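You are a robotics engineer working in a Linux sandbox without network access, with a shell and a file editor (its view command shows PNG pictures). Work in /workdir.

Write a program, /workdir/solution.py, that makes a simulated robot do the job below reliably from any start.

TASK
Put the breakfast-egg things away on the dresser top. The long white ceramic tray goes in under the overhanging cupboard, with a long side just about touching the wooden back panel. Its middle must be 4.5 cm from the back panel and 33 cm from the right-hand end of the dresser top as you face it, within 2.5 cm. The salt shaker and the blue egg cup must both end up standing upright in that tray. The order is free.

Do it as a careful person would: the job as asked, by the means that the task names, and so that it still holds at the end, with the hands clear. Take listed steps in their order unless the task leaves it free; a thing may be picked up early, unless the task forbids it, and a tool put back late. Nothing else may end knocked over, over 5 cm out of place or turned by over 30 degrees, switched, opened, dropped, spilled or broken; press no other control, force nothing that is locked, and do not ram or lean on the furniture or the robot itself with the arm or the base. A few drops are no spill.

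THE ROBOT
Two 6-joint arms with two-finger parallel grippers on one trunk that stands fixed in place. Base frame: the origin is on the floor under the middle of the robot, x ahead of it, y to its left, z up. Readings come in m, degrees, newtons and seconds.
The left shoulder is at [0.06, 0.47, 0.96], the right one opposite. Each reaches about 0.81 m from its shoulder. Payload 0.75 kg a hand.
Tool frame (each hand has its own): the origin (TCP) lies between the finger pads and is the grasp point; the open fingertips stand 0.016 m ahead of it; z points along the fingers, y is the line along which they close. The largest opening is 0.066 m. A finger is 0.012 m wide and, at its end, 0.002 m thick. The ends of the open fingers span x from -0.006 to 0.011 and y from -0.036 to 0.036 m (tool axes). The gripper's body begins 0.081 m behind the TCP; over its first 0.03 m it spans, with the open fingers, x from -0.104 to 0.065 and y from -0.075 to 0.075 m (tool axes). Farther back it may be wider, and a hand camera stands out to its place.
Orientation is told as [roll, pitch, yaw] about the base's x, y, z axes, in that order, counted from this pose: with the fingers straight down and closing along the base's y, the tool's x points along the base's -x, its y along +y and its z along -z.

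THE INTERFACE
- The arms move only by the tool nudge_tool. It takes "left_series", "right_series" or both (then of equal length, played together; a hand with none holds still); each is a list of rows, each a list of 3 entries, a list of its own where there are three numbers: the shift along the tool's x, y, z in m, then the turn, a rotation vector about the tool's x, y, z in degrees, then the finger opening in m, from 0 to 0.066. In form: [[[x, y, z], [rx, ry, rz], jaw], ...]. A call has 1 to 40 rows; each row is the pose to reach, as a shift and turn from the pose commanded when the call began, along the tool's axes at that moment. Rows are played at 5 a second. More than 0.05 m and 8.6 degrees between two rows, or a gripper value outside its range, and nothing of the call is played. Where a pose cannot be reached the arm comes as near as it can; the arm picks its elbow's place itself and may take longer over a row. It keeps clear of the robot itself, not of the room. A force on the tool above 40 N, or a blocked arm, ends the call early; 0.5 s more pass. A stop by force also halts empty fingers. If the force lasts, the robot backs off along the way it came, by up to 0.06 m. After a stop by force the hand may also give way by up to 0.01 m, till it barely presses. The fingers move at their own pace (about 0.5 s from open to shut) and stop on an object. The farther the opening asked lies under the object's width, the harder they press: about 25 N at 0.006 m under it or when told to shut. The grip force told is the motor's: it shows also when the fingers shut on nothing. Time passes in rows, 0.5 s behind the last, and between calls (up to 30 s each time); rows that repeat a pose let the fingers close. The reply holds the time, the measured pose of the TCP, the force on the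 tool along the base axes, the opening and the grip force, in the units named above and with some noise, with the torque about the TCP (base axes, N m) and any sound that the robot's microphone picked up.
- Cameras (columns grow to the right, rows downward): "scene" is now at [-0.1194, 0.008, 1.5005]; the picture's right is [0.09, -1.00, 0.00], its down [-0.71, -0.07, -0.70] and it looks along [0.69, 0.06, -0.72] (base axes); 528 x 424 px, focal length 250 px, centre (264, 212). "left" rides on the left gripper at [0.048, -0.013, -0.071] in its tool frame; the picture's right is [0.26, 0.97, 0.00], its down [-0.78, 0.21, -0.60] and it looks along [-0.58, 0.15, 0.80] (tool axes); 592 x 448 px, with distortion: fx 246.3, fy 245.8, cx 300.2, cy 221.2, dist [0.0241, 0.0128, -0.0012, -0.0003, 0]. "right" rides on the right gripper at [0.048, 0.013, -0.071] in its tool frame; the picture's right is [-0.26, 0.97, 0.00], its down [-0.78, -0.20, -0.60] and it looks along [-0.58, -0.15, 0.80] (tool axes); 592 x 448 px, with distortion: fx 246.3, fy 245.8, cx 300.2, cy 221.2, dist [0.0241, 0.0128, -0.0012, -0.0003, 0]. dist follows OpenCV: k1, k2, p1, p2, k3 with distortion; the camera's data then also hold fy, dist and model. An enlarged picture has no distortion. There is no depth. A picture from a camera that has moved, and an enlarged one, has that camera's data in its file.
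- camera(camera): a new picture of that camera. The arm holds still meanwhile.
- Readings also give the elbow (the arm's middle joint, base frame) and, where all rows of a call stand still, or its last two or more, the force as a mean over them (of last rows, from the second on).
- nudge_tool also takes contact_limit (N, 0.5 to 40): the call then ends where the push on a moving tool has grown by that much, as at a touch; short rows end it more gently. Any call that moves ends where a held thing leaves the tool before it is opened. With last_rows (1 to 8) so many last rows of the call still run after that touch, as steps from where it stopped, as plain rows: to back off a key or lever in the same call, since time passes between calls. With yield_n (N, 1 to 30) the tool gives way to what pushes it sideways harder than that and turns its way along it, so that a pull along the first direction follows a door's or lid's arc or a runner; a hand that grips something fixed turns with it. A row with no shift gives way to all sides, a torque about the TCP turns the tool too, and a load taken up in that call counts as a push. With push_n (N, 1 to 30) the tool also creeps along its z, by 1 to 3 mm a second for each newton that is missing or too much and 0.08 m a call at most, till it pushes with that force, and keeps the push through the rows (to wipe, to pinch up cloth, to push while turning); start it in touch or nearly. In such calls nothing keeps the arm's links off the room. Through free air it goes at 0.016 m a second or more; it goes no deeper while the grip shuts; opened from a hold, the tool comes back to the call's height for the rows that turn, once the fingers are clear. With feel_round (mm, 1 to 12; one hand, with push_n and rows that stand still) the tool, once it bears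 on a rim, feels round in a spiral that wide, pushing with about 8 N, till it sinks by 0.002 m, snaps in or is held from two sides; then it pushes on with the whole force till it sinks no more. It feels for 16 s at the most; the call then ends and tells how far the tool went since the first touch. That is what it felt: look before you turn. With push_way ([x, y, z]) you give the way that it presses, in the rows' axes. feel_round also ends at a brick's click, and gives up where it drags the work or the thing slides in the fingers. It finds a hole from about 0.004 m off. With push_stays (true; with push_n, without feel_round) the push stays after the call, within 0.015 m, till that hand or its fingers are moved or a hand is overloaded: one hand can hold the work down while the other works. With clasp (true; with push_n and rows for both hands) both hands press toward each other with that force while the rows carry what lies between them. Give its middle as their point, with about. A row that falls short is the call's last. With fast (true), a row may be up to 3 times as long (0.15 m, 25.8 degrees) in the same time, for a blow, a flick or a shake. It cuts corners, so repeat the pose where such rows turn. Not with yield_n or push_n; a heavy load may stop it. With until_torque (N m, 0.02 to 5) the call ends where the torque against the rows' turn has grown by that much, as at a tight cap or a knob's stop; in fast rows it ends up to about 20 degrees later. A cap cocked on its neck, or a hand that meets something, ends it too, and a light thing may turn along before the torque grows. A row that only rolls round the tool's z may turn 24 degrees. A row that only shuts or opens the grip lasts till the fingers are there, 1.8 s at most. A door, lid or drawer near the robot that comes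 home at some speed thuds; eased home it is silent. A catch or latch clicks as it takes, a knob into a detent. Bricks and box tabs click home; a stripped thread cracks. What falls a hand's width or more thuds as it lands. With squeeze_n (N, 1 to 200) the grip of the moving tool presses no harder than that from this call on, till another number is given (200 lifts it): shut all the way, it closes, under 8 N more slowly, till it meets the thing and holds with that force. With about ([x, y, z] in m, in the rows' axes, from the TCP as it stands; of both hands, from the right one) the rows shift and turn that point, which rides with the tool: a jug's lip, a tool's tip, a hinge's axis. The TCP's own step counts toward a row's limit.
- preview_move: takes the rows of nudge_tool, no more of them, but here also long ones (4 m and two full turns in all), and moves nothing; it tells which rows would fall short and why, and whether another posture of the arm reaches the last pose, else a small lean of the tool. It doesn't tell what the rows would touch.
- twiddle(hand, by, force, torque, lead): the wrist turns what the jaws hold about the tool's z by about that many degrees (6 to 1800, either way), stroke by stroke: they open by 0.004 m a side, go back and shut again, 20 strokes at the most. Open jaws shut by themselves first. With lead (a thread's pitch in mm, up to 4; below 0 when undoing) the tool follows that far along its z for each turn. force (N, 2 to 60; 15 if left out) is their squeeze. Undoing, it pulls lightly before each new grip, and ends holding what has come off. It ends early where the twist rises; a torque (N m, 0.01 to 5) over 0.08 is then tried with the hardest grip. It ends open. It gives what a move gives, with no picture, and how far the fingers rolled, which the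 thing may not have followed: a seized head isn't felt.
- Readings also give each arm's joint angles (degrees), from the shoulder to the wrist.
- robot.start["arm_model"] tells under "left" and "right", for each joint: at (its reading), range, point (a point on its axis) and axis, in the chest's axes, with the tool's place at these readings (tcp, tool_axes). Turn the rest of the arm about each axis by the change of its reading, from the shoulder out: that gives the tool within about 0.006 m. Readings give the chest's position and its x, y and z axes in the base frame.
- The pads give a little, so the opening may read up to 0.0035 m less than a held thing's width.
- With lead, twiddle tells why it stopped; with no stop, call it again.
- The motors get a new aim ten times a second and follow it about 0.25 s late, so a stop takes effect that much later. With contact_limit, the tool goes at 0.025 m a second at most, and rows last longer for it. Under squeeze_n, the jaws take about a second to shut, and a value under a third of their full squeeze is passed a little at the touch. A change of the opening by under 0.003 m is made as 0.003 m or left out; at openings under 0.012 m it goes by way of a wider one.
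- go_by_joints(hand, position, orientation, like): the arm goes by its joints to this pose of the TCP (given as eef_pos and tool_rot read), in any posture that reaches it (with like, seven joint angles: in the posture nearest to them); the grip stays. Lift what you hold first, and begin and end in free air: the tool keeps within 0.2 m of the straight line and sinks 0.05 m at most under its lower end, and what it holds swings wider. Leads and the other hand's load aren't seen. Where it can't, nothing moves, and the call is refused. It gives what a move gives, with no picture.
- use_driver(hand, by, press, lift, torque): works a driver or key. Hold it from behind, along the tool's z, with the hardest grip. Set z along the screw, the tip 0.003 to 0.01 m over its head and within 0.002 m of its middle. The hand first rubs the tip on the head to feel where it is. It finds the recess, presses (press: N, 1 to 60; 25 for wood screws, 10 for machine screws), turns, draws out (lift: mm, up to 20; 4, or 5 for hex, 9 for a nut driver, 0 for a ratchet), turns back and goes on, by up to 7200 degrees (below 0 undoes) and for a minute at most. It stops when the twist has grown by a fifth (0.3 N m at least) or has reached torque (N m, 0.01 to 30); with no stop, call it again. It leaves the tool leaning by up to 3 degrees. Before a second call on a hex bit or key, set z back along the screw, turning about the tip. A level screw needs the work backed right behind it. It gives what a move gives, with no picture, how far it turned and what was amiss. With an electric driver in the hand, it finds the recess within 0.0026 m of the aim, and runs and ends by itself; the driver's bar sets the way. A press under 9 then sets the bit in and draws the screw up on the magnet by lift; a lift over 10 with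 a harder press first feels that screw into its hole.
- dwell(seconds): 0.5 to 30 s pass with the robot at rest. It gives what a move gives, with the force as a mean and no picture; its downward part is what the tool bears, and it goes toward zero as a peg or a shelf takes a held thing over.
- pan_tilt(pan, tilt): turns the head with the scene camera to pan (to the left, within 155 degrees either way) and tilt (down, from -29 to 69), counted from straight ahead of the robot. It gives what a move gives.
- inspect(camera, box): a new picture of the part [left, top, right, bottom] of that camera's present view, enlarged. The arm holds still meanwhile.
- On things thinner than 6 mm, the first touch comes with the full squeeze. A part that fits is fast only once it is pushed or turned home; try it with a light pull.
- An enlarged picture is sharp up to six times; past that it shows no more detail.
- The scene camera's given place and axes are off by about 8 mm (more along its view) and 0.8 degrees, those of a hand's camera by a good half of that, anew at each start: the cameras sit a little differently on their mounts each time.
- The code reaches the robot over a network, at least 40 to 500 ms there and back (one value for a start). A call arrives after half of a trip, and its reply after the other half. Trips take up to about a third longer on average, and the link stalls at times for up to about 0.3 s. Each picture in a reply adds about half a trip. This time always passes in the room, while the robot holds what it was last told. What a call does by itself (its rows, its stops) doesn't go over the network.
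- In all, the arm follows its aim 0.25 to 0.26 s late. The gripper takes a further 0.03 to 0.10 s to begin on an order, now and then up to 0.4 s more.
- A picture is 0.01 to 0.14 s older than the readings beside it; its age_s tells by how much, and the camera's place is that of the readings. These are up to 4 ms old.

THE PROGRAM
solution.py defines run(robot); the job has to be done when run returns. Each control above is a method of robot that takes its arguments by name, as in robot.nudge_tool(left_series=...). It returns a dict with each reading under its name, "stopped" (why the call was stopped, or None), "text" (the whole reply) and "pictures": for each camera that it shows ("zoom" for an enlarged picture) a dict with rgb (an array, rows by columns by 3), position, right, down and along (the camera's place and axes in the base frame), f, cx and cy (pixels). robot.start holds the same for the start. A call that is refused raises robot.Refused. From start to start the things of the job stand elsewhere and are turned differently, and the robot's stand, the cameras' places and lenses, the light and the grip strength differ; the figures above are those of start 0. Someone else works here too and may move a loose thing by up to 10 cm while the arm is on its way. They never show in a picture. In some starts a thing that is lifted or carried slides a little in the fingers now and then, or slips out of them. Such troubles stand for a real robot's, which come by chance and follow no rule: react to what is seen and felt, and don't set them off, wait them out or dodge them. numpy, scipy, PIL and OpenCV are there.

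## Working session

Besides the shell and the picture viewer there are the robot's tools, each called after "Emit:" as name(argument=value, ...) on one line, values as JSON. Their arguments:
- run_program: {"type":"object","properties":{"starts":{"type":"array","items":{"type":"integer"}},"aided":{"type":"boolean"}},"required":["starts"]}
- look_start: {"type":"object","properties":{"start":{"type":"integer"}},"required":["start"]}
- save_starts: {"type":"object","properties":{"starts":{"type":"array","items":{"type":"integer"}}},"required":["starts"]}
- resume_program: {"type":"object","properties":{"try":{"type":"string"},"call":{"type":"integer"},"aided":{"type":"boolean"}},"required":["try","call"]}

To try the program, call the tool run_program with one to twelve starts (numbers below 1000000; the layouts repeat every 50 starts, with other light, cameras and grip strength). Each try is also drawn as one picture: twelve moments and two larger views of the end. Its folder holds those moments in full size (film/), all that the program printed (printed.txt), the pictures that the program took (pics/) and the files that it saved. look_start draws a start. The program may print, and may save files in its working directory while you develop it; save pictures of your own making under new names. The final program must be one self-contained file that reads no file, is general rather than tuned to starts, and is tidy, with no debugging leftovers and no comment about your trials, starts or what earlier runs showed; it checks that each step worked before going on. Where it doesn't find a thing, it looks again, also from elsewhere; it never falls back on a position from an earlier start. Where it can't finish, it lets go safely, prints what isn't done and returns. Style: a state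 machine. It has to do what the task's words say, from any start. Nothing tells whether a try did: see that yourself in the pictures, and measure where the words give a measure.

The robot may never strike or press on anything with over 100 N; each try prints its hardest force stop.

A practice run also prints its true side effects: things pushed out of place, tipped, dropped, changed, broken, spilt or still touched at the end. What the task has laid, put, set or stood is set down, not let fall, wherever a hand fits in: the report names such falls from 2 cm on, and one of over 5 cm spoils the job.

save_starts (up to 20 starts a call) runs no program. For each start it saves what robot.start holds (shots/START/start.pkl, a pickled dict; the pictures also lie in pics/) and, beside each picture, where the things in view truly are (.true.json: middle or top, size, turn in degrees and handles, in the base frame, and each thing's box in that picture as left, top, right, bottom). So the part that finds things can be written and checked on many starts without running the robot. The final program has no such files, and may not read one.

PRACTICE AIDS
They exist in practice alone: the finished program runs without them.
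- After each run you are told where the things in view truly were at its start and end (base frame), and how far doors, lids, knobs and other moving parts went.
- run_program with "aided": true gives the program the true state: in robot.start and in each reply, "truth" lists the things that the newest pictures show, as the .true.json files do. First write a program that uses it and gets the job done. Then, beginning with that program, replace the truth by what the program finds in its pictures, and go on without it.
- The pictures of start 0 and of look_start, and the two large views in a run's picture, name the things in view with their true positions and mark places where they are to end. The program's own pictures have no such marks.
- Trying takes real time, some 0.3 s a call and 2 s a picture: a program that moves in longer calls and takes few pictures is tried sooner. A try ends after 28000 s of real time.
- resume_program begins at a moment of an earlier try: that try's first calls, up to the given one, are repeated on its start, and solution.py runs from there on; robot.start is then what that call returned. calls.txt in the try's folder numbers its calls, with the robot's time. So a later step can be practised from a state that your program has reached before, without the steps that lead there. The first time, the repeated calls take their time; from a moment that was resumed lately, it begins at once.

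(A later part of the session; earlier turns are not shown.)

```bash
cd /workdir/dev; cat p5_eyes.py
```

```text
# ---------------------------------------------------------------------------------------------
# Looking with the head and the hands
# ---------------------------------------------------------------------------------------------

WORK_SPOT = np.array([0.53, 0.1, 0.92])
WIDE, CLOSE = 0.36, 0.13  # half the height of what an enlarged picture shows


def best_of(sightings):
    return max(sightings, key=lambda sighting: sighting.merit, default=None)


def is_seen(sighting, quality, shown=0.4):
    return sighting is not None and sighting.quality >= quality and sighting.shown >= shown


def hide_item(view, item, pose, margin):
    centres, radii = spheres_of(item)
    view.hide_spheres(pose.apply(centres), radii + margin)


def without_others(view, scene, thing):
    """The view with the other items hidden: they may cover the thing, or pass for a part of it."""
    for item in ITEMS:
        if item is not thing and item in scene.poses:
            hide_item(view, item, scene.poses[item], -0.001)
    return view


def resting_fit(view, thing, guess, spread):
    """Fit a thing that rests on something."""
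    if thing is TRAY:
        return fit(view, thing.shape, guess, spread_of([spread, spread, 0.0005], [0.3, 0.3, 400 * spread]))
    turn = [1.5, 1.5, 0.1] if is_upright(guess) else [8, 8, 8]
    return fit(view, thing.shape, guess, spread_of([spread, spread, 0.001], turn), thing.grip_point)


def wide_fit(view, thing, guess, spread, pivot):
    """Fit a thing that may be well off the guess; unless it is surely found, begin at places round it too."""
    sightings = [fit(view, thing.shape, guess, 1.5 * spread, pivot)]
    if not is_seen(sightings[0], thing.sure, 0.15):
        lever = guess.rot @ (thing.grip_point - pivot)
        play = np.linalg.norm(spread[:3] + np.cross(spread[3:].T, lever).T, 2)
        for across in itertools.product((-play, 0, play), repeat=2):
            sightings.append(fit(view, thing.shape, guess.shifted(view.pose.rot[:, :2] @ across), 0.6 * spread, pivot))
    return best_of([*sightings, fit(view, thing.shape, best_of(sightings).pose, 0.7 * spread, pivot)])


def can_rest(scene, thing, pose):
    """Whether a thing could stay in this pose: neither afloat, nor sunk, nor inside the furniture."""
    centres, radii = spheres_of(thing)
    centres = pose.apply(centres)
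    lowest = (centres[:, 2] - radii - scene.support(centres)).min()
    return (abs(lowest) < 0.014 and tilt_of(pose) < np.radians(108)
            and np.isfinite(scene.crowding(centres, radii - 0.015, scene.poses)))


def scan_top(view, scene, thing, tilt):
    """Sightings of a thing anywhere on the top, tilted by so many degrees."""
    step = 0.012 if thing is TRAY else 0.005
    places = top_grid(scene, step)
    places = places[view.pose.local(places)[:, 2] > 0.05]
    if 0 < tilt < 90:  # only the tray's wall can prop an item up
        places = places[distance_from(TRAY, scene.poses[TRAY].local(places)) < thing.height]
    if thing is TRAY:
        yaws = range(-90, 90, 10)
    else:
        yaws = range(0, 360, 15) if tilt else [0]
        places[:, 2] = scene.support(places) + thing.radius * np.sin(np.radians(tilt))
    rots = [rot_z(np.radians(yaw)) @ rot_y(np.radians(tilt)) for yaw in yaws]
    fits = [resting_fit(view, thing, guess, 0.7 * step) for guess in scan(view, thing.shape, places, rots, step)]
    return [sighting for sighting in fits if can_rest(scene, thing, sighting.pose)]


def settled(scene, thing, pose):
    """A fitted pose, made level where the thing stands; the tray's y points to the left."""
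    if thing is TRAY:
        return Pose(np.r_[pose.pos[:2], TOP], rot_z((yaw_of(pose) + np.pi / 2) % np.pi - np.pi / 2))
    if is_upright(pose):
        middle = pose.apply(thing.height / 2 * UP)
        return Pose(np.r_[middle[:2], scene.support(middle)], np.eye(3))
    axis = pose.rot[:, 2]
    return Pose(pose.pos, rot_z(np.arctan2(axis[1], axis[0])) @ rot_y(tilt_of(pose)))


def fit_dresser(view, spot, doubt):
    """Fit the dresser with its top through a spot. The wood's grain offers false edges, hence many guesses."""
    spread = spread_of([0.012, 0.012, doubt], [0.7, 0.7, 2])

    def fitted(guess):
        rough = fit(view, dresser_shape, guess, spread, guess.local(spot)).pose
        return fit(view, dresser_shape, rough, spread / 2, rough.local(spot))

    places = np.mgrid[0.62:0.92:0.006, -0.45:0.1:0.006, 0:1].reshape(3, -1).T + spot * UP
    best = best_of(map(fitted, scan(view, dresser_shape, places, rot_z(np.radians(range(-6, 7, 2))), 0.006)))
    shifts = np.outer([-0.035, -0.02, -0.01, 0.01, 0.02, 0.035], heading(0.0))
    return best and best_of([best, *(fitted(levelled(best.pose, spot[2]).shifted(shift)) for shift in shifts)])


def find_caddies(view, dresser):
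    """The front right corner of the red caddies' row, in the dresser's frame."""
    places = np.mgrid[-TOP_DEPTH:0:0.005, 0.05:0.9:0.005, 0:1].transpose(1, 2, 3, 0)[:, :, 0]
    redness = view.values("red", 1.0, view.pixels(dresser.apply(places)))
    red = ndimage.binary_opening(redness > np.nanmedian(redness) + 0.4, np.ones((7, 7)))
    return places[red][:, :2].min(axis=0) - 0.005 if red.any() else np.array([0.0, FAR])


class Eyes:
    """The cameras. The dresser shows how the head camera sits, the fingers how a hand's does."""

    def __init__(self, link, arms):
        self.link, self.arms = link, arms
        self.head_fix, self.mounts = ORIGIN, {}
        self.whole = None

    def turn_head(self, pan, tilt):
        self.link.call("pan_tilt", pan=pan, tilt=tilt)
        self.whole = self._whole_view("scene")

    def head_view(self, place, half):
        """An enlarged picture round a place, with the arms hidden."""
        size = np.array(self.whole.hidden.shape[::-1])
        reach = size * min(0.5, half / self.whole.pose.local(place)[2] * self.whole.focal[0] / size[1])
        middle = np.clip(self.whole.pixels(place), reach, size - reach)
        reply = self.link.call("inspect", camera="scene", box=np.r_[middle - reach, middle + reach].tolist())
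        view = View(reply["pictures"]["zoom"])
        view.pose = view.pose.then(self.head_fix)
        for arm in self.arms:
            centres, radii, _ = arm_spheres(arm, sampled([arm.pose()] * 2), arm.gap())
            view.hide_spheres(centres[0], radii + 0.008)
        return view

    def hand_view(self, arm):
        view = self._whole_view(arm.side)
        view.pose = arm.pose().then(self.mounts[arm.side])
        for finger in both_fingers(FINGER_CORNERS, arm.gap()):
            view.hide(arm.pose().apply(finger), 4)
        return view

    def _whole_view(self, camera):
        return View(self.link.call("camera", camera=camera)["pictures"][camera])

    def calibrate(self, arm):
        view = self._whole_view(arm.side)
        view.pose = arm.pose().inverse().then(view.pose)
        fingers = fit(view, fingers_shape(arm.gap()), ORIGIN, spread_of(0.007, 0.05))
        self.mounts[arm.side] = fingers.pose.inverse().then(view.pose) if is_seen(fingers, 0.3) else view.pose

    def find_dresser(self):
        self.head_fix = ORIGIN
        view = self.head_view(WORK_SPOT, WIDE)
        sighting = fit_dresser(view, *self._spot_on_top(view))
        if not is_seen(sighting, 0.5):
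            raise Setback("the dresser was not found")
        middle = np.array([-0.25, 0.3, 0])
        dresser = levelled(sighting.pose.then(ORIGIN.shifted(middle)), TOP).then(ORIGIN.shifted(-middle))
        camera = dresser.then(sighting.pose.inverse()).then(view.pose)
        self.head_fix, view.pose = view.pose.inverse().then(camera), camera
        return Scene(dresser, find_caddies(view, dresser), {})

    def _spot_on_top(self, view):
        """A place on the top, and the doubt about its height: the tray's size tells how far away it is."""
        places = np.mgrid[0.3:0.8:0.012, -0.2:0.5:0.012, TOP:TOP + 1].reshape(3, -1).T
        for guess in scan(view, tray_shape, places, rot_z(np.radians(range(-90, 90, 10))), 0.012):
            close = self.head_view(guess.pos, CLOSE)
            spread = spread_of([0.007, 0.007, 0.02], 0.0, close.pose.rot) + spread_of(0.0, [0.7, 0.7, 4])
            tray = fit(close, tray_shape, fit(close, tray_shape, guess, spread).pose, spread / 3)
            if is_seen(tray, TRAY.sure, 0.9):
                return tray.pose.pos, 0.001
        return np.r_[WORK_SPOT[:2], TOP], 0.008

    def close_look(self, scene, thing, guess, spread):
        return resting_fit(without_others(self.head_view(guess.pos, CLOSE), scene, thing), thing, guess, spread)

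    def locate(self, scene, thing):
        """A thing's pose, or None. It is looked for where it was, then all over the top."""
        sightings = []
        for guess in self._guesses(scene, thing):
            sighting = self.close_look(scene, thing, guess, 0.007)
            if is_seen(sighting, thing.likely, 0.2) and can_rest(scene, thing, sighting.pose):
                stayed = thing in scene.poses and sighting.pose.distance(scene.poses[thing])[0] < 0.008
                sightings.append(replace(sighting, merit=sighting.merit + 0.05 * (is_upright(sighting.pose) + stayed)))
                if is_seen(sighting, thing.sure) and is_upright(sighting.pose):
                    break
        return settled(scene, thing, best_of(sightings).pose) if sightings else None

    def _guesses(self, scene, thing):
        looks = [(WORK_SPOT, WIDE)]
        if thing in scene.poses:
            yield scene.poses[thing]
            looks.append((scene.poses[thing].pos, CLOSE))
        for place, half in looks:
            view = without_others(self.head_view(place, half), scene, thing)
            for tilts in [[0]] if thing is TRAY else [[0], [90, 65] if TRAY in scene.poses else [90]]:
                rough = [sighting for tilt in tilts for sighting in scan_top(view, scene, thing, tilt)]
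                yield from [sighting.pose for sighting in sorted(rough, key=lambda sighting: -sighting.merit)[:3]]

    def search_by_hand(self, scene, arm, things):
        """Enter in the scene about where this hand's camera sees the things."""
        view = self.hand_view(arm)
        for thing in things:
            tilts = [0] if thing is TRAY else [0, 90]
            rough = [sighting for tilt in tilts for sighting in scan_top(view, scene, thing, tilt)]
            best = best_of(fit(view, thing.shape, each.pose, spread_of(0.005, 3.0)) for each in rough)
            if is_seen(best, thing.likely):
                scene.poses[thing] = settled(scene, thing, best.pose)

    def moved_things(self, scene, things):
        """Those of the things whose place is in the head's view and no longer shows them."""
        def is_gone(sighting):
            shift = sighting.pose.distance(pose)[0]
            return sighting.shown > 0.55 and (sighting.quality < thing.likely or shift > 0.012)

        wide, moved = self.head_view(WORK_SPOT, WIDE), []
        for thing in things:
            pose, spread = scene.poses[thing], 0.012 if thing is TRAY else 0.003
            if is_gone(resting_fit(wide, thing, pose, spread)) and is_gone(self.close_look(scene, thing, pose, spread)):
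                moved.append(thing)
        return moved

    def align(self, arm, view, thing, pose):
        """Let the arm learn from where its camera sees a thing; tell whether the thing was there."""
        tool = arm.pose()
        doubt, pivot = arm.doubt_at(tool) + spread_of(0.002, 0.7) ** 2, pose.local(tool.pos)
        sighting = wide_fit(view, thing, pose, np.linalg.cholesky(doubt), pivot)
        step = tool.step_to(pose.then(sighting.pose.inverse()).then(tool))
        firmness = information(view, thing.shape, sighting.pose, tool.pos)
        surprise = step @ firmness @ np.linalg.solve(np.eye(6) + doubt @ firmness, step)
        self.surprise = surprise #DEV
        shaded = np.linalg.norm(pivot - thing.grip_point) < 0.07
        if not is_seen(sighting, thing.likely * (0.7 if shaded else 0.95), 0.15) or surprise > 18:
            return False
        arm.learn(step, firmness)
        view.pose = arm.pose().then(self.mounts[arm.side])
        return True

    @staticmethod
    def in_hand(arm, view, item, last, play):
        """A held item's pose in the tool's frame: the last one, unless another matches clearly better.

        It may have swung between the pads, and slid by as much as the play.
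        """
        tool = arm.pose()
        spread = spread_of(np.minimum([0.004, 0.001, 0.004], play), [1, 4, 1], tool.rot)

        def fitted(slide, swing):
            guess = tool.then(Pose(np.zeros(3), rot_y(np.radians(swing)))).then(last).shifted(slide)
            sighting = fit(view, item.shape, guess, spread, guess.local(tool.pos))
            return replace(sighting, merit=sighting.merit - np.linalg.norm(slide) - 0.002 * abs(swing))

        slides = [*np.outer([0, 0.011, 0.022, 0.033], -UP), *np.outer([0.008, 0.016], tool.rot[:, 2])]
        slides = [slide for slide in slides if np.linalg.norm(slide) < play]
        best = best_of(fitted(slide, 0) for slide in slides)
        if not is_seen(best, item.likely):
            best = best_of([best, *(fitted(slide, swing) for slide in slides[::2] for swing in (-35, -17, 17, 35))])
        if is_seen(best, item.likely, 0.3) and best.merit > judge(view, item.shape, tool.then(last)).merit + 0.06:
            return tool.inverse().then(best.pose)
        return last
```

```bash
cd /workdir/dev; cat p6_job.py
```

```text
# ---------------------------------------------------------------------------------------------
# The job, as a state machine
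# ---------------------------------------------------------------------------------------------

FREE_SPEED, CARRY_SPEED, SLOW_SPEED = 0.2, 0.08, 0.05
HEAD_AIMS = ((4, 38), (-10, 42), (16, 36))  # pan and tilt; each fresh start brings the next
LOOKOUTS = ((0.24, 0.18, 15), (0.38, 0.32, 55))  # a searching hand's place ahead and aside, and its turn inward
MOST_SETBACKS, MOST_PLANS = 12, 24


class State(Enum):
    START = auto()
    SURVEY = auto()
    SEARCH = auto()
    CHOOSE = auto()
    APPROACH = auto()
    CONFIRM = auto()
    GRIP = auto()
    CARRY = auto()
    REROUTE = auto()
    SET_DOWN = auto()
    SLIDE = auto()
    RELEASE = auto()
    RECOVER = auto()
    REPORT = auto()
    END = auto()


def stops_along(move, route, step):
    """The thing's poses along a route, at most a step apart, without the first."""
    tools, stops = [pose.then(move.grip) for pose in route], []
    for begin, end in zip(tools, tools[1:]):
        count = 1 + int(begin.distance(end)[0] / step)
        stops += [begin.toward(end, (k + 1) / count).then(move.grip.inverse()) for k in range(count)]
    return stops


class Job:
    """Each state is the method of its name; it returns the next state or raises a Setback."""

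    def __init__(self, robot):
        self.link = Link(robot)
        self.arms = [Arm(self.link, side) for side in SHOULDER]
        self.eyes = Eyes(self.link, self.arms)
        self.head_aims = itertools.cycle(HEAD_AIMS)
        self.scene = self.move = None
        self.held = None  # the held item's pose in the tool's frame, as the hand's camera sees it
        self.held_gap = None  # the fingers' gap at the last look; the items taper, so a slide changes it
        self.setbacks = []  # the states in which they came
        self.plans = self.slides_home = self.missed_slots = 0

    def run(self):
        state = State.START
        while state is not State.END:
            try:
                state = getattr(self, state.name.lower())()
            except Setback as setback:
                print(f"{state.name}: {setback}")
                self.setbacks.append(state)
                state = State.RECOVER if len(self.setbacks) < MOST_SETBACKS + 4 else State.REPORT

    def start(self):
        self.scene = None
        for arm in self.arms:
            arm.forget_errors()
            arm.take_over()
            arm.move(arm.rest, speed=FREE_SPEED)
            self.eyes.calibrate(arm)
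        self.eyes.turn_head(*next(self.head_aims))
        self.scene = self.eyes.find_dresser()
        return State.SURVEY

    def survey(self):
        self.look_for([TRAY, *ITEMS])
        return State.SEARCH if self.missing() else State.CHOOSE

    def search(self):
        """Look for what is missing with the hands' cameras; the head then looks closely where they saw it."""
        for (ahead, aside, turn), (arm, side) in itertools.product(LOOKOUTS, zip(self.arms, (1, -1))):
            axes = tool_axes(*np.radians([-side * turn, 85]))
            arm.move(Pose(np.array([ahead, side * aside, 1.08]), axes), speed=FREE_SPEED)
            self.eyes.search_by_hand(self.scene, arm, self.missing())
            arm.move(arm.rest, speed=FREE_SPEED)
            self.look_for([TRAY, *ITEMS])
            if not self.missing():
                return State.CHOOSE
        raise Setback(f"the {self.missing()[0].name} was not found")

    def choose(self):
        self.plans += 1
        if not self.undone(0.007 if self.slides_home < 2 else 0.015) or self.plans > MOST_PLANS:
            return State.REPORT
        self.move = plan_next(self.scene, self.arms)
        if not self.move:
            raise Setback("no safe move was found")
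        return State.APPROACH

    def approach(self):
        move, arm = self.move, self.move.arm
        gate, over, tool = way_in(move.tools()[0])
        arm.jaw = move.opening
        arm.move(gate, over, speed=FREE_SPEED)
        self.sight_target()
        self.check_places(self.scene.poses)
        if arm.pose().distance(over)[0] > 0.03:
            return State.CONFIRM
        self.line_up(over, 0.008)
        for pose, tolerance in ((tool.shifted(-0.055 * tool.rot[:, 2]), 0.005), (tool, 0.003)):
            arm.move(pose, speed=SLOW_SPEED, within=tolerance)
            self.sight_target()
            self.check_places(self.other_things())
            self.line_up(pose, tolerance)
        return State.GRIP

    def confirm(self):
        """The hand saw the thing well away from its place: let the head tell whether it was moved."""
        self.withdraw(self.move.arm)
        self.check_places([self.move.thing])
        self.move = None
        return State.SURVEY

    def grip(self):
        move, arm = self.move, self.move.arm
        arm.grip(move.thing.gaps[1])
        arm.grip(0.0)
        self.check_hold()
        if move.thing is TRAY:
            return State.SLIDE
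        planned = move.grip.inverse()
        held = self.eyes.in_hand(arm, self.eyes.hand_view(arm), move.thing, planned, 0.005)
        if planned.distance(held)[1] > np.radians(20):
            raise Setback(f"the {move.thing.name} does not sit well in the fingers")
        move.grip = move.grip.shifted(move.grip.rot @ (planned.apply(move.grip.pos) - held.apply(move.grip.pos)))
        self.held, self.held_gap, self.missed_slots = held, arm.gap(), 0
        return State.CARRY

    def carry(self):
        move, arm, item = self.move, self.move.arm, self.move.thing
        end, slot_seen = move.route[-1], True
        for stop in stops_along(move, move.route[:-1], 0.08):
            arm.move(stop.then(move.grip), speed=CARRY_SPEED)
            self.check_hold()
            view = self.eyes.hand_view(arm)
            if self.has_slipped(view):
                print(f"The {item.name} has slid in the fingers.")
                return State.REROUTE
            if moved := self.eyes.moved_things(self.scene, self.other_things()):
                print(f"The {moved[0].name} is no longer where it was.")
                self.look_for(moved)
                return State.REROUTE
            if self.scene.over_tray(end.pos) and np.linalg.norm(end.pos - stop.pos) < 0.11:
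                self.hide_items(view)
                if judge(view, TRAY.shape, self.scene.poses[TRAY]).shown > 0.22:
                    slot_seen = self.eyes.align(arm, view, TRAY, self.scene.poses[TRAY])
        if not slot_seen:
            return self.miss_slot("The hand does not see the tray where it was.")
        arm.move(move.route[-2].then(move.grip), speed=SLOW_SPEED, within=0.003)
        return State.SET_DOWN

    def reroute(self):
        """Find the held item a new way: into the tray if all is well, else to a bare place."""
        move, item = self.move, self.move.thing
        self.plans += 1
        if self.plans > MOST_PLANS:
            raise Setback("too many changes of plan")
        here = move.arm.pose().pos
        choices = [free_places(self.scene, item, self.scene.poses[item].pos, 10)]
        if not self.missing():
            firm = np.linalg.norm(move.grip.pos - item.grip_point) < 0.016
            slots = [slot for slot in free_slots(self.scene, item) if firm or np.linalg.norm(slot.pos - here) < 0.12]
            choices = [slots * (self.missed_slots < 2), free_places(self.scene, item, here, 3), *choices]
        for places in [*choices, move.route[-1:]]:
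            if rest := plan_rest_of_move(self.scene, move, places):
                self.move = rest
                return State.CARRY
        raise Setback(f"no place for the {item.name} was found")

    def set_down(self):
        move, arm, end = self.move, self.move.arm, self.move.route[-1]
        self.lower_to(end)
        self.check_hold()
        self.has_slipped(self.eyes.hand_view(arm))
        reached = end.inverse().then(self.held_pose())
        if self.held_pose().pos[2] > end.pos[2] + 0.009 or tilt_of(reached) > np.radians(9):
            arm.move(lifted(move.thing, end).then(move.grip), speed=SLOW_SPEED)
            return self.miss_slot(f"The {move.thing.name} did not come to rest as it should.")
        self.scene, self.held = self.scene.with_moved(move.thing, end), None
        return State.RELEASE

    def slide(self):
        """Slide the tray by its wall. Its free end trails, so at the panel that end is made to lead."""
        move, goal = self.move, self.scene.goal()
        home = move.route[-1].distance(goal)[0] < 0.001
        for stop in stops_along(move, move.route[:-1] if home else move.route, 0.1):
            self.slide_to(stop, touching=False)
            self.check_places(self.other_things())
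        self.slides_home += home
        for _ in range(3 if home else 0):
            lead = Pose(np.array([0.001, 0, 0]), rot_z(np.radians(1.0) * np.sign(move.grip.pos[1])))
            self.slide_to(goal.then(lead), touching=True)
            if self.scene.tray_miss() < 0.004:
                break
        return State.RELEASE

    def release(self):
        arm, thing = self.move.arm, self.move.thing
        arm.grip(thing.leave_opening)
        if arm.gap() < thing.gaps[1]:
            raise Setback("the fingers did not open")
        self.withdraw(arm)
        self.move = None
        return State.SURVEY

    def recover(self):
        """Put down what is held, let go and get clear."""
        failed, move = self.setbacks[-1], self.move
        if self.held and self.is_holding():
            if failed in (State.CARRY, State.SET_DOWN) and len(self.setbacks) < MOST_SETBACKS:
                return State.REROUTE
            pose = self.held_pose()
            height = self.scene.support(pose.pos) + move.thing.radius * np.sin(tilt_of(pose))
            self.lower_to(Pose(np.r_[pose.pos[:2], min(height, pose.pos[2])], pose.rot))
        if move:
            move.arm.grip(max(move.arm.jaw, move.thing.leave_opening))
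        self.move = self.held = None
        for arm in self.arms:
            self.withdraw(arm)
        if failed in (State.APPROACH, State.CONFIRM, State.GRIP):
            move.arm.failed_poses.append(move.tools()[0])
            move.arm.forget_errors()
        if len(self.setbacks) >= MOST_SETBACKS:
            return State.REPORT
        return State.SURVEY if self.scene and len(self.setbacks) % 3 else State.START

    def report(self):
        undone = self.undone(0.02) if self.scene else ["the dresser was not found"]
        for line in undone:
            print(f"Not done: {line}.")
        if not undone:
            print("The tray is in its place, with the salt shaker and the egg cup standing in it.")
        return State.END

    # What the states share

    def missing(self):
        return [thing for thing in (TRAY, *ITEMS) if thing not in self.scene.poses]

    def other_things(self):
        return [thing for thing in (TRAY, *ITEMS) if thing in self.scene.poses and thing is not self.move.thing]

    def check_places(self, things):
        if moved := self.eyes.moved_things(self.scene, things):
            raise Setback(f"the {moved[0].name} is no longer where it was")

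    def undone(self, tolerance):
        if self.missing():
            return [f"the {thing.name} was not found" for thing in self.missing()]
        lines = [f"the {item.name} does not stand in the tray" for item in self.scene.waiting()]
        return lines + ["the tray is not in its place"] * bool(self.scene.tray_miss() > tolerance)

    def look_for(self, things):
        for thing in things:
            if pose := self.eyes.locate(self.scene, thing):
                self.scene = self.scene.with_moved(thing, pose)
            else:
                self.scene.poses.pop(thing, None)

    def sight_target(self):
        arm, thing = self.move.arm, self.move.thing
        view = self.eyes.hand_view(arm)
        if thing is TRAY:
            self.hide_items(view)
        if not self.eyes.align(arm, view, thing, self.scene.poses[thing]):
            raise Setback(f"the hand does not see the {thing.name} where it was")

    def line_up(self, tool, tolerance):
        """Correct the tool and look again till it is at this pose."""
        for _ in range(2):
            if (self.move.arm.pose().distance(tool) > [tolerance, 8 * tolerance]).any():
                self.move.arm.move(tool, speed=SLOW_SPEED, within=tolerance)
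                self.sight_target()

    def hide_items(self, view):
        """Hide the items in the tray and the one in the hand, which cover some of the tray's outline."""
        poses = {item: self.scene.poses[item] for item in self.scene.contents()}
        if self.held:
            poses[self.move.thing] = self.move.arm.pose().then(self.held)
        for item, pose in poses.items():
            hide_item(view, item, pose, 0.004)

    def is_holding(self):
        least, most = self.move.thing.gaps
        return self.move.arm.jaw == 0 and least < self.move.arm.gap() < most

    def check_hold(self):
        if not self.is_holding():
            raise Setback(f"the {self.move.thing.name} is not in the fingers")

    def held_pose(self):
        return self.move.arm.pose().then(self.move.grip.inverse())

    def has_slipped(self, view):
        """Look at the held item, and take note where it has moved in the fingers."""
        move, gap = self.move, self.move.arm.gap()
        play = 0.04 if abs(gap - self.held_gap) > 0.00025 else 0.0015
        held, self.held_gap = self.eyes.in_hand(move.arm, view, move.thing, self.held, play), gap
        shift = np.linalg.norm(held.apply(move.thing.grip_point) - self.held.apply(move.thing.grip_point))
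        if shift < 0.004 and self.held.distance(held)[1] < np.radians(7):
            return False
        move.grip, self.held = move.grip.then(self.held).then(held.inverse()), held
        return True

    def miss_slot(self, reason):
        print(reason)
        self.missed_slots += 1
        self.look_for([TRAY])
        return State.REROUTE

    def lower_to(self, pose):
        """Lower the held item till it rests: from then on the soft arm stays above its command."""
        for depth in np.arange(0.006, 0.04, 0.006):
            tool = pose.then(self.move.grip).shifted(-depth * UP)
            self.move.arm.move(tool, speed=0.04, touching=True)
            if self.move.arm.pose().pos[2] > tool.pos[2] + 0.0025 or not self.is_holding():
                break

    def slide_to(self, stop, touching):
        """Slide the tray, then see how it really sits in the fingers."""
        move = self.move
        move.arm.move(stop.then(move.grip), speed=SLOW_SPEED, touching=touching)
        believed = levelled(self.held_pose(), TOP)
        self.scene = self.scene.with_moved(TRAY, believed)
        self.check_hold()
        sighting = self.eyes.close_look(self.scene, TRAY, believed, 0.008)
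        if sighting.shown < 0.25:
            return
        if sighting.quality < TRAY.likely:
            raise Setback("the tray is not where the hand should have brought it")
        seen = levelled(sighting.pose, TOP)
        self.scene = self.scene.with_moved(TRAY, seen)
        move.grip = seen.inverse().then(believed).then(move.grip)

    @staticmethod
    def withdraw(arm):
        if arm.pose().distance(arm.rest)[0] > 0.05:
            gate, over, _ = way_in(arm.pose())
            arm.move(over, speed=CARRY_SPEED)
            arm.jaw = OPEN
            arm.move(gate, arm.rest, speed=FREE_SPEED)


def run(robot):
    Job(robot).run()
```

```bash
cd /workdir/dev; cat occ.py; cat p0_head.py p2_vision.py p3_shapes.py
```

```text
from v1 import *
import lib
LAY=pickle.load(open('layouts.pkl','rb'))
for d in ('023_start54','023_start58','023_start61','023_start63','023_start66'):
    L=load(d); T=open('/workdir/runs/%s/dev.txt'%d).read(); import re
    k=int(re.search(r'FORGET.*?#(\d+)',T,re.S).group(1))-1; S=[]
    while L[k]['tag']=='survey': S.append(L[k]); k+=1
    tr=S[0]['truth']; o=LAY[int(d[-2:])%50][0]
    w=[e for e in L if e['fits'] and e['fits'][0]['shape']=='dresser_shape'][0]; c0=[e for e in L if e['tag']=='survey' and e['box'][3]-e['box'][1]<120][0]
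    ey=Eyes(None,[])
    def hv(self,place,half):
        es=[e for e in cur if (e['box'][3]-e['box'][1]>150)==(half==WIDE)]; vs=[View(e['pic']) for e in es]
        for v in vs: v.pose=v.pose.then(self.head_fix)
        return min(vs,key=lambda v:np.linalg.norm(v.pixels(place)-[264,212]))
    Eyes.head_view=hv; cur=[w,c0]; sc=ey.find_dresser(); cur=S
    cl=Eyes.__dict__.get('_cl') or Eyes.close_look; Eyes._cl=cl; qs=[]
    def c2(self,*a): s=cl(self,*a); qs.append('%.2f/%.2f'%(s.quality,s.shown)); return s
    Eyes.close_look=c2; out=[]
    for t in (TRAY,SHAKER,CUP,SHAKER,TRAY):
        qs.clear(); p=ey.locate(sc,t)
        if p: sc=sc.with_moved(t,p)
        e=1000*(sc.dresser.local(p.apply(t.height/2*UP))-(np.array(tr[{'tray':'boiled potato dish'}.get(t.name,t.name)]['centre'])-o)) if p else None
        out.append('%s %s %s'%(t.name[:3],None if e is None else e[:2].round(),' '.join(qs)))
    print(d[-2:],' | '.join(out),[t.name for t in ey.moved_things(sc,sc.poses)])
"""Stand the salt shaker and the egg cup in the tray and put the tray against the back panel.

Lengths are in metres and, unless a name says otherwise, in the robot's base frame.
"""
import itertools
from dataclasses import dataclass, replace
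from enum import Enum, auto

import cv2
import numpy as np
from scipy import ndimage
from scipy.linalg import block_diag
from scipy.spatial.transform import Rotation

UP = np.array([0.0, 0.0, 1.0])


class Setback(Exception):
    """A step did not work out; the state machine recovers and looks at the scene again."""


def unit(vector):
    return vector / np.linalg.norm(vector, axis=-1, keepdims=True)


def rot_z(angle):
    c, s = np.cos(angle), np.sin(angle)
    o, i = np.zeros_like(c), np.ones_like(c)
    return np.stack([c, -s, o, s, c, o, o, o, i], -1).reshape(np.shape(c) + (3, 3))


def rot_y(angle):
    c, s = np.cos(angle), np.sin(angle)
    o, i = np.zeros_like(c), np.ones_like(c)
    return np.stack([c, o, s, o, i, o, -s, o, c], -1).reshape(np.shape(c) + (3, 3))


def rot_of(vector):
    return Rotation.from_rotvec(vector).as_matrix()


def vector_of(rotation):
    return Rotation.from_matrix(rotation).as_rotvec()


def heading(azimuth):
    return np.array([np.cos(azimuth), np.sin(azimuth), 0.0])




# ---------------------------------------------------------------------------------------------
# Pictures: a thing is found by laying the edges of its shape over the edges in a picture
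# ---------------------------------------------------------------------------------------------

@dataclass
class Edge:
    """A line on a thing. Seen along it, the layer is higher on the left.

    An edge of the layer "lines" only has to run along a line in the picture, however faint.
    """

    line: np.ndarray
    layer: str = "pale"
    weight: float = 1.0

    def length(self):
        return np.linalg.norm(np.diff(self.line, axis=0), axis=1).sum()


def resampled(line, step):
    """Evenly spaced points of a line, and its direction at each."""
    run = np.r_[0, np.cumsum(np.linalg.norm(np.diff(line, axis=0), axis=1))]
    marks = np.linspace(0, run[-1], max(2, int(run[-1] / step) + 1))
    points = np.column_stack([np.interp(marks, run, values) for values in line.T])
    return (points[1:] + points[:-1]) / 2, np.diff(points, axis=0)


def line_field(grey):
    """On each crest of the gradient, its direction as a doubled angle, so that its sign drops out."""
    smooth = cv2.GaussianBlur(grey, (0, 0), 0.8)
    dx, dy = cv2.Sobel(smooth, -1, 1, 0), cv2.Sobel(smooth, -1, 0, 1)
    crests = cv2.Canny((8 * dx).astype(np.int16), (8 * dy).astype(np.int16), 40, 40, L2gradient=True) > 0
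    return np.dstack([dx**2 - dy**2, 2 * dx * dy]) * (crests / (dx**2 + dy**2 + 600))[..., None]


class View:
    """A picture with its camera. Hidden pixels count neither for nor against a thing."""

    def __init__(self, picture):
        self.pose = Pose(np.array(picture["position"], float),
                         np.column_stack([picture[axis] for axis in ("right", "down", "along")]))
        self.focal = np.array([picture["f"], picture.get("fy", picture["f"])])
        self.centre = np.array([picture["cx"], picture["cy"]]) - 0.5
        rgb = picture["rgb"].astype(np.float32)
        self.hidden = np.zeros(rgb.shape[:2], np.uint8)
        if picture.get("dist") is not None:
            matrix = np.vstack([np.column_stack([np.diag(self.focal), self.centre]), UP])
            maps = cv2.initUndistortRectifyMap(matrix, np.array(picture["dist"], float), None, matrix,
                                               rgb.shape[1::-1], cv2.CV_32FC1)
            rgb = cv2.remap(rgb, *maps, cv2.INTER_CUBIC, borderMode=cv2.BORDER_REPLICATE).clip(0, 255)
            self.hidden = cv2.remap(self.hidden, *maps, cv2.INTER_NEAREST, borderValue=1)
        red, green, blue = rgb.transpose(2, 0, 1)
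        self.layers = {"pale": np.log(green + 15), "dark": -np.log(red + 15), "red": np.log((red + 15) / (green + 15)),
                       "blue": (blue - red) / np.minimum(0.6 * (blue + red) + 8, 60), "lines": line_field(blue)}
        self.blurred = {}

    def pixels(self, points):
        return self._through_lens(self.pose.local(points))

    def _through_lens(self, points):
        return points[..., :2] / np.maximum(points[..., 2:], 1e-3) * self.focal + self.centre

    def hide(self, points, margin=0):
        """Hide the convex body with these corners, and a margin of pixels round it."""
        hull = cv2.convexHull(np.clip(self.pixels(points), -2e4, 2e4).astype(np.int32))
        cv2.fillConvexPoly(self.hidden, hull, 1)
        cv2.polylines(self.hidden, [hull], True, 1, 2 * margin + 1)
        self.blurred.clear()

    def hide_spheres(self, centres, radii):
        for centre, radius in zip(centres, radii):
            if self.pose.local(centre)[2] > radius:
                cv2.circle(self.hidden, self.pixels(centre).astype(int).tolist(),
                           int(radius / self.pose.local(centre)[2] * self.focal[0]), 1, -1)
        self.blurred.clear()

    def values(self, layer, blur, pixels):
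        if (layer, blur) not in self.blurred:
            shown = 1 - self.hidden.astype(np.float32)
            total = cv2.GaussianBlur((self.layers[layer].T * shown.T).T, (0, 0), blur)
            weight = np.where(self.hidden, np.nan, cv2.GaussianBlur(shown, (0, 0), blur))
            self.blurred[layer, blur] = np.ascontiguousarray((total.T / weight.T).T)
        return cv2.remap(self.blurred[layer, blur], pixels.astype(np.float32), None, cv2.INTER_LINEAR,
                         borderValue=(np.nan, np.nan))

    def match(self, layer, reach, left, right):
        """How well, from -1 to 1, the picture shows an edge between these pixels."""
        if layer == "lines":
            along, across = np.moveaxis(self.values(layer, 0.6 * reach, (left + right) / 2), -1, 0)
            x, y = np.moveaxis(unit(left - right), -1, 0)
            return np.tanh(1.5 * reach * (along * (x**2 - y**2) + across * 2 * x * y))
        contrast = self.values(layer, 0.5 * reach, left) - self.values(layer, 0.5 * reach, right)
        return contrast / (np.abs(contrast) + 0.3)

    def scorer(self, shape, pose, reach, count=120):
        """A function that tells, for a stack of poses near this one, how well each bit of edge shows.

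        The picture is compared reach pixels to either side of the edge.
        """
        eye = pose.local(self.pose.pos)
        edges = shape(eye)
        step = sum(edge.weight * edge.length() for edge in edges) / count
        sides = {}
        for edge in edges:
            points, along = resampled(edge.line, step / edge.weight)
            rays = points - eye
            left = unit(np.cross(along, rays)) * np.linalg.norm(rays, axis=1)[:, None] * reach / self.focal[0]
            sides.setdefault(edge.layer, []).append([points + left, points - left])
        sides = {layer: np.vstack(np.hstack(pairs)) for layer, pairs in sides.items()}

        def score(poses):
            turns = (self.pose.rot.T @ poses.rot).transpose(0, 2, 1)
            matches = []
            for layer, points in sides.items():
                pixels = self._through_lens(points @ turns + self.pose.local(poses.pos)[:, None])
                matches.append(self.match(layer, reach, *np.split(pixels, 2, axis=1)))
            return np.hstack(matches)

        return score

    def pixel_size(self, place):
        return np.linalg.norm(place - self.pose.pos) / self.focal[0]


@dataclass
class Sighting:
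    pose: Pose
    quality: float  # how well the visible edges match, up to 1
    shown: float  # the share of the edges that is in view
    merit: float  # both in one figure, to rank sightings by


def mean_score(scores):
    return np.where(np.isnan(scores), 0.15, scores).mean(axis=1)


def spread_of(shift, turn, axes=np.eye(3)):
    """Six steps that tell how far a thing may shift along the axes and turn (degrees) about them."""
    return block_diag(axes * shift, axes * np.radians(turn))


def fit(view, shape, guess, spread, pivot=np.zeros(3)):
    """The best pose near a guess, given how far it may shift and turn about a point of its frame.

    A cloud of trial poses is drawn together round its best members, on ever sharper pictures.
    """
    random = np.random.default_rng(0)

    def poses_of(trials):
        steps = trials @ spread.T
        rots = rot_of(steps[..., 3:]) @ guess.rot
        return Pose(guess.apply(pivot) + steps[..., :3] - rots @ pivot, rots)

    play = np.linalg.norm(poses_of(np.eye(6)).pos - guess.pos, 2)
    first_reach = np.clip(0.4 * play / view.pixel_size(guess.pos), 2, 8)
    mean, covariance, count = np.zeros(6), np.eye(6), 1500
    for reach in np.geomspace(first_reach, 1.5, 4).round(1):
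        score = view.scorer(shape, poses_of(mean), reach)
        for _ in range(4):
            trials = mean + random.standard_normal((count, 6)) @ np.linalg.cholesky(covariance).T
            merit = mean_score(score(poses_of(trials))) - 0.004 * (trials**2).sum(axis=1)
            elite = trials[np.argsort(-merit)[:25]]
            mean, count = elite.mean(axis=0), 250
            covariance = 1.2 * np.cov(elite.T) + 0.1 * covariance + 1e-6 * np.eye(6)
    return judge(view, shape, poses_of(mean))


def judge(view, shape, pose):
    scores = view.scorer(shape, pose, 2.0)(Pose(pose.pos[None], pose.rot[None]))
    seen = scores[~np.isnan(scores)]
    return Sighting(pose, seen.mean() if len(seen) else 0.0, len(seen) / scores.size, mean_score(scores)[0])


def information(view, shape, pose, pivot):
    """How firmly the edges in view fix a thing's shift and its turn about a place (an inverse covariance)."""
    lines = [resampled(pose.apply(edge.line), 0.003) for edge in shape(pose.local(view.pose.pos))]
    points, along = np.hstack(lines)
    across = unit(np.cross(along, points - view.pose.pos))
    shown = ~np.isnan(view.values("pale", 1.0, view.pixels(points)[None])[0])
    rows = np.hstack([across, np.cross(points - pivot, across)])[shown]
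    return rows.T @ rows / 0.004**2


def scan(view, shape, places, rots, step):
    """The best few of these places and turns for a shape, well apart from each other."""
    tiles = np.unique(np.floor((places - places.min(axis=0)) / (25 * step)), axis=0, return_inverse=True)[1].ravel()
    merits = np.empty((len(places), len(rots)))
    for tile, (index, rot) in itertools.product(range(tiles.max() + 1), enumerate(rots)):
        here = places[tiles == tile]
        reach = max(2, round(0.6 * step / view.pixel_size(here.mean(axis=0))))
        score = view.scorer(shape, Pose(here.mean(axis=0), rot), reach, 60)
        merits[tiles == tile, index] = mean_score(score(Pose(here, rot[None])))
    merit, poses = merits.max(axis=1), []
    while len(poses) < 3 and merit.max() > 0:
        best = merit.argmax()
        poses.append(Pose(places[best], rots[merits[best].argmax()]))
        merit[np.linalg.norm(places - places[best], axis=1) < 0.025] = 0
    return poses


# ---------------------------------------------------------------------------------------------
# Shapes: each gives the edges that show from an eye, in the thing's own frame
# ---------------------------------------------------------------------------------------------

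TOP = 0.89
TRAY_HALF = np.array([0.0425, 0.1])
TRAY_HEIGHT, TRAY_FLOOR, TRAY_WALL = 0.025, 0.005, 0.0045
SALT_PROFILE = np.array([[0.0179, 0.0048], [0.0171, 0.0342], [0.0165, 0.0537]])
CAP_PROFILE = np.array([[0.0163, 0.069], [0.0163, 0.08]])
GLASS_PROFILE = np.array([[0.0205, 0.0], [0.0185, 0.055], [0.0163, 0.069], [0.0163, 0.08], [0.011, 0.086], [0, 0.088]])
CUP_PROFILE = np.array([[0.02, 0.0], [0.0082, 0.0122], [0.0203, 0.034], [0.0229, 0.052]])
CUP_MOUTH = (0.0203, 0.0517)
FINGER_EDGE = np.array([[0.0134, 0.0157, -0.013], [0.0082, 0.0004, 0.016], [-0.0017, 0.0, 0.016],
                        [-0.0185, 0.0047, -0.03]])
FINGER_CORNERS = np.array([*FINGER_EDGE, [0.026, 0.028, -0.036], [0.03, 0.0, -0.05], [-0.03, 0.006, -0.06],
                           [0.03, 0.04, -0.06]])


def lathe_outline(profile, eye):
    """The outline of a round body whose profile lists radius and height."""
    radius, height = profile.T
    away = np.hypot(eye[0], eye[1])
    corners = np.arctan2(np.r_[height, height] - eye[2], away + np.r_[radius, -radius])
    angle = corners.min() + np.ptp(corners) * (1 - np.cos(np.linspace(0, np.pi, 50))) / 2
    length = np.hypot(away, eye[2] - height.mean()) + np.linspace(-0.045, 0.045, 400)
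    x, z = away - np.outer(np.cos(angle), length), eye[2] + np.outer(np.sin(angle), length)
    square = np.interp(z, height, radius, 0, 0) ** 2 - x**2
    widest = np.arange(len(angle)), np.argmax(square / length**2, axis=1)
    half = np.column_stack([x[widest], np.sqrt(np.abs(square[widest])), z[widest]])[square[widest] > 0]
    return np.vstack([half[::-1] * [1, -1, 1], half]) @ rot_z(np.arctan2(eye[1], eye[0])).T


def round_line(eye, radius, height, angle):
    """Points of a round body, at angles counted from the side that faces the eye."""
    angle = angle + np.arctan2(eye[1], eye[0])
    return np.column_stack(np.broadcast_arrays(radius * np.cos(angle), radius * np.sin(angle), height))


def cup_shape(eye):
    """Its outline looks the same when it lies with its foot to the eye; the mouth tells them apart."""
    outline = lathe_outline(CUP_PROFILE, eye)
    end = CUP_MOUTH if eye[2] > CUP_MOUTH[1] / 2 else CUP_PROFILE[0]
    return [Edge(outline, "blue"), Edge(outline, "lines", 0.5),
            Edge(round_line(eye, *end, np.linspace(-1.2, 1.2, 11)), "lines", 3)]


def shaker_shape(eye):
    """The sides of the salt and the cap, the rings round them, and the dark line round the salt."""
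    away = np.hypot(eye[0], eye[1])
    if away < 0.018 + 0.3 * max(eye[2] - 0.088, -eye[2]):  # seen from an end, it shows that end and its outline
        end = GLASS_PROFILE[2:] if eye[2] > 0 else GLASS_PROFILE[:2]
        return [Edge(lathe_outline(profile, eye), "lines") for profile in (end, GLASS_PROFILE)]
    grazing = np.arccos(min(1.0, 0.018 / away))
    sides = [round_line(eye, *profile.T, side * grazing) for profile in (SALT_PROFILE, CAP_PROFILE) for side in (1, -1)]
    rings = [round_line(eye, *ring, np.linspace(-1.3, 1.3, 11)) for ring in (*SALT_PROFILE, *CAP_PROFILE)]
    dark_line = [Edge(rings[1] + 0.0006 * UP), Edge(rings[1][::-1] - 0.0006 * UP)]
    return [Edge(line, "lines") for line in sides + rings] + dark_line


def tray_ring(inset, height, corner=0.008):
    angle = np.concatenate([np.linspace(0, np.pi / 2, 5) + quarter * np.pi / 2 for quarter in range(4)])
    outward = np.column_stack([np.cos(angle), np.sin(angle)])
    signs = np.repeat([[1, 1], [-1, 1], [-1, -1], [1, -1]], 5, axis=0)
    ring = signs * (TRAY_HALF - corner) + outward * (corner - inset)
    return np.column_stack([ring, np.full(len(ring), height)]), outward


def tray_shape(eye):
    rim, outward = tray_ring(0.0, TRAY_HEIGHT - 0.0015)
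    foot = tray_ring(0.0005, 0.0025)[0]
    facing = ((eye - rim)[:, :2] * outward).sum(axis=1) > 0
    outline = np.where(facing[:, None], foot, rim)
    return [Edge(np.vstack([outline, outline[:1]]))]


def both_fingers(points, gap):
    left = points + [0, gap / 2, 0]
    return left, left * [1, -1, 1]


def fingers_shape(gap):
    left, right = both_fingers(FINGER_EDGE, gap)
    return lambda eye: [Edge(left, "dark"), Edge(right[::-1], "dark")]


def dresser_shape(eye):
    """The origin is the back right corner of the top; x points into the back panel."""
    lines = [[[-0.16, 0.005, 0], [-0.38, 0.005, 0]],  # the right-hand end of the top
             [[-0.178, 0.0245, 0.3], [-0.178, 0.0245, 0.03]],  # both front edges of the side panel
             [[-0.178, 0.0415, 0.3], [-0.178, 0.0415, 0.03]],
             [[0, 0.45, 0], [0, 0.05, 0]],  # the foot of the back panel
             [[-0.4355, 0.02, 0], [-0.4355, 0.45, 0]],  # both sides of the gleam on the front edge
             [[-0.4415, 0.45, 0], [-0.4415, 0.02, 0]]]
    return [Edge(np.array(line)) for line in lines]
```

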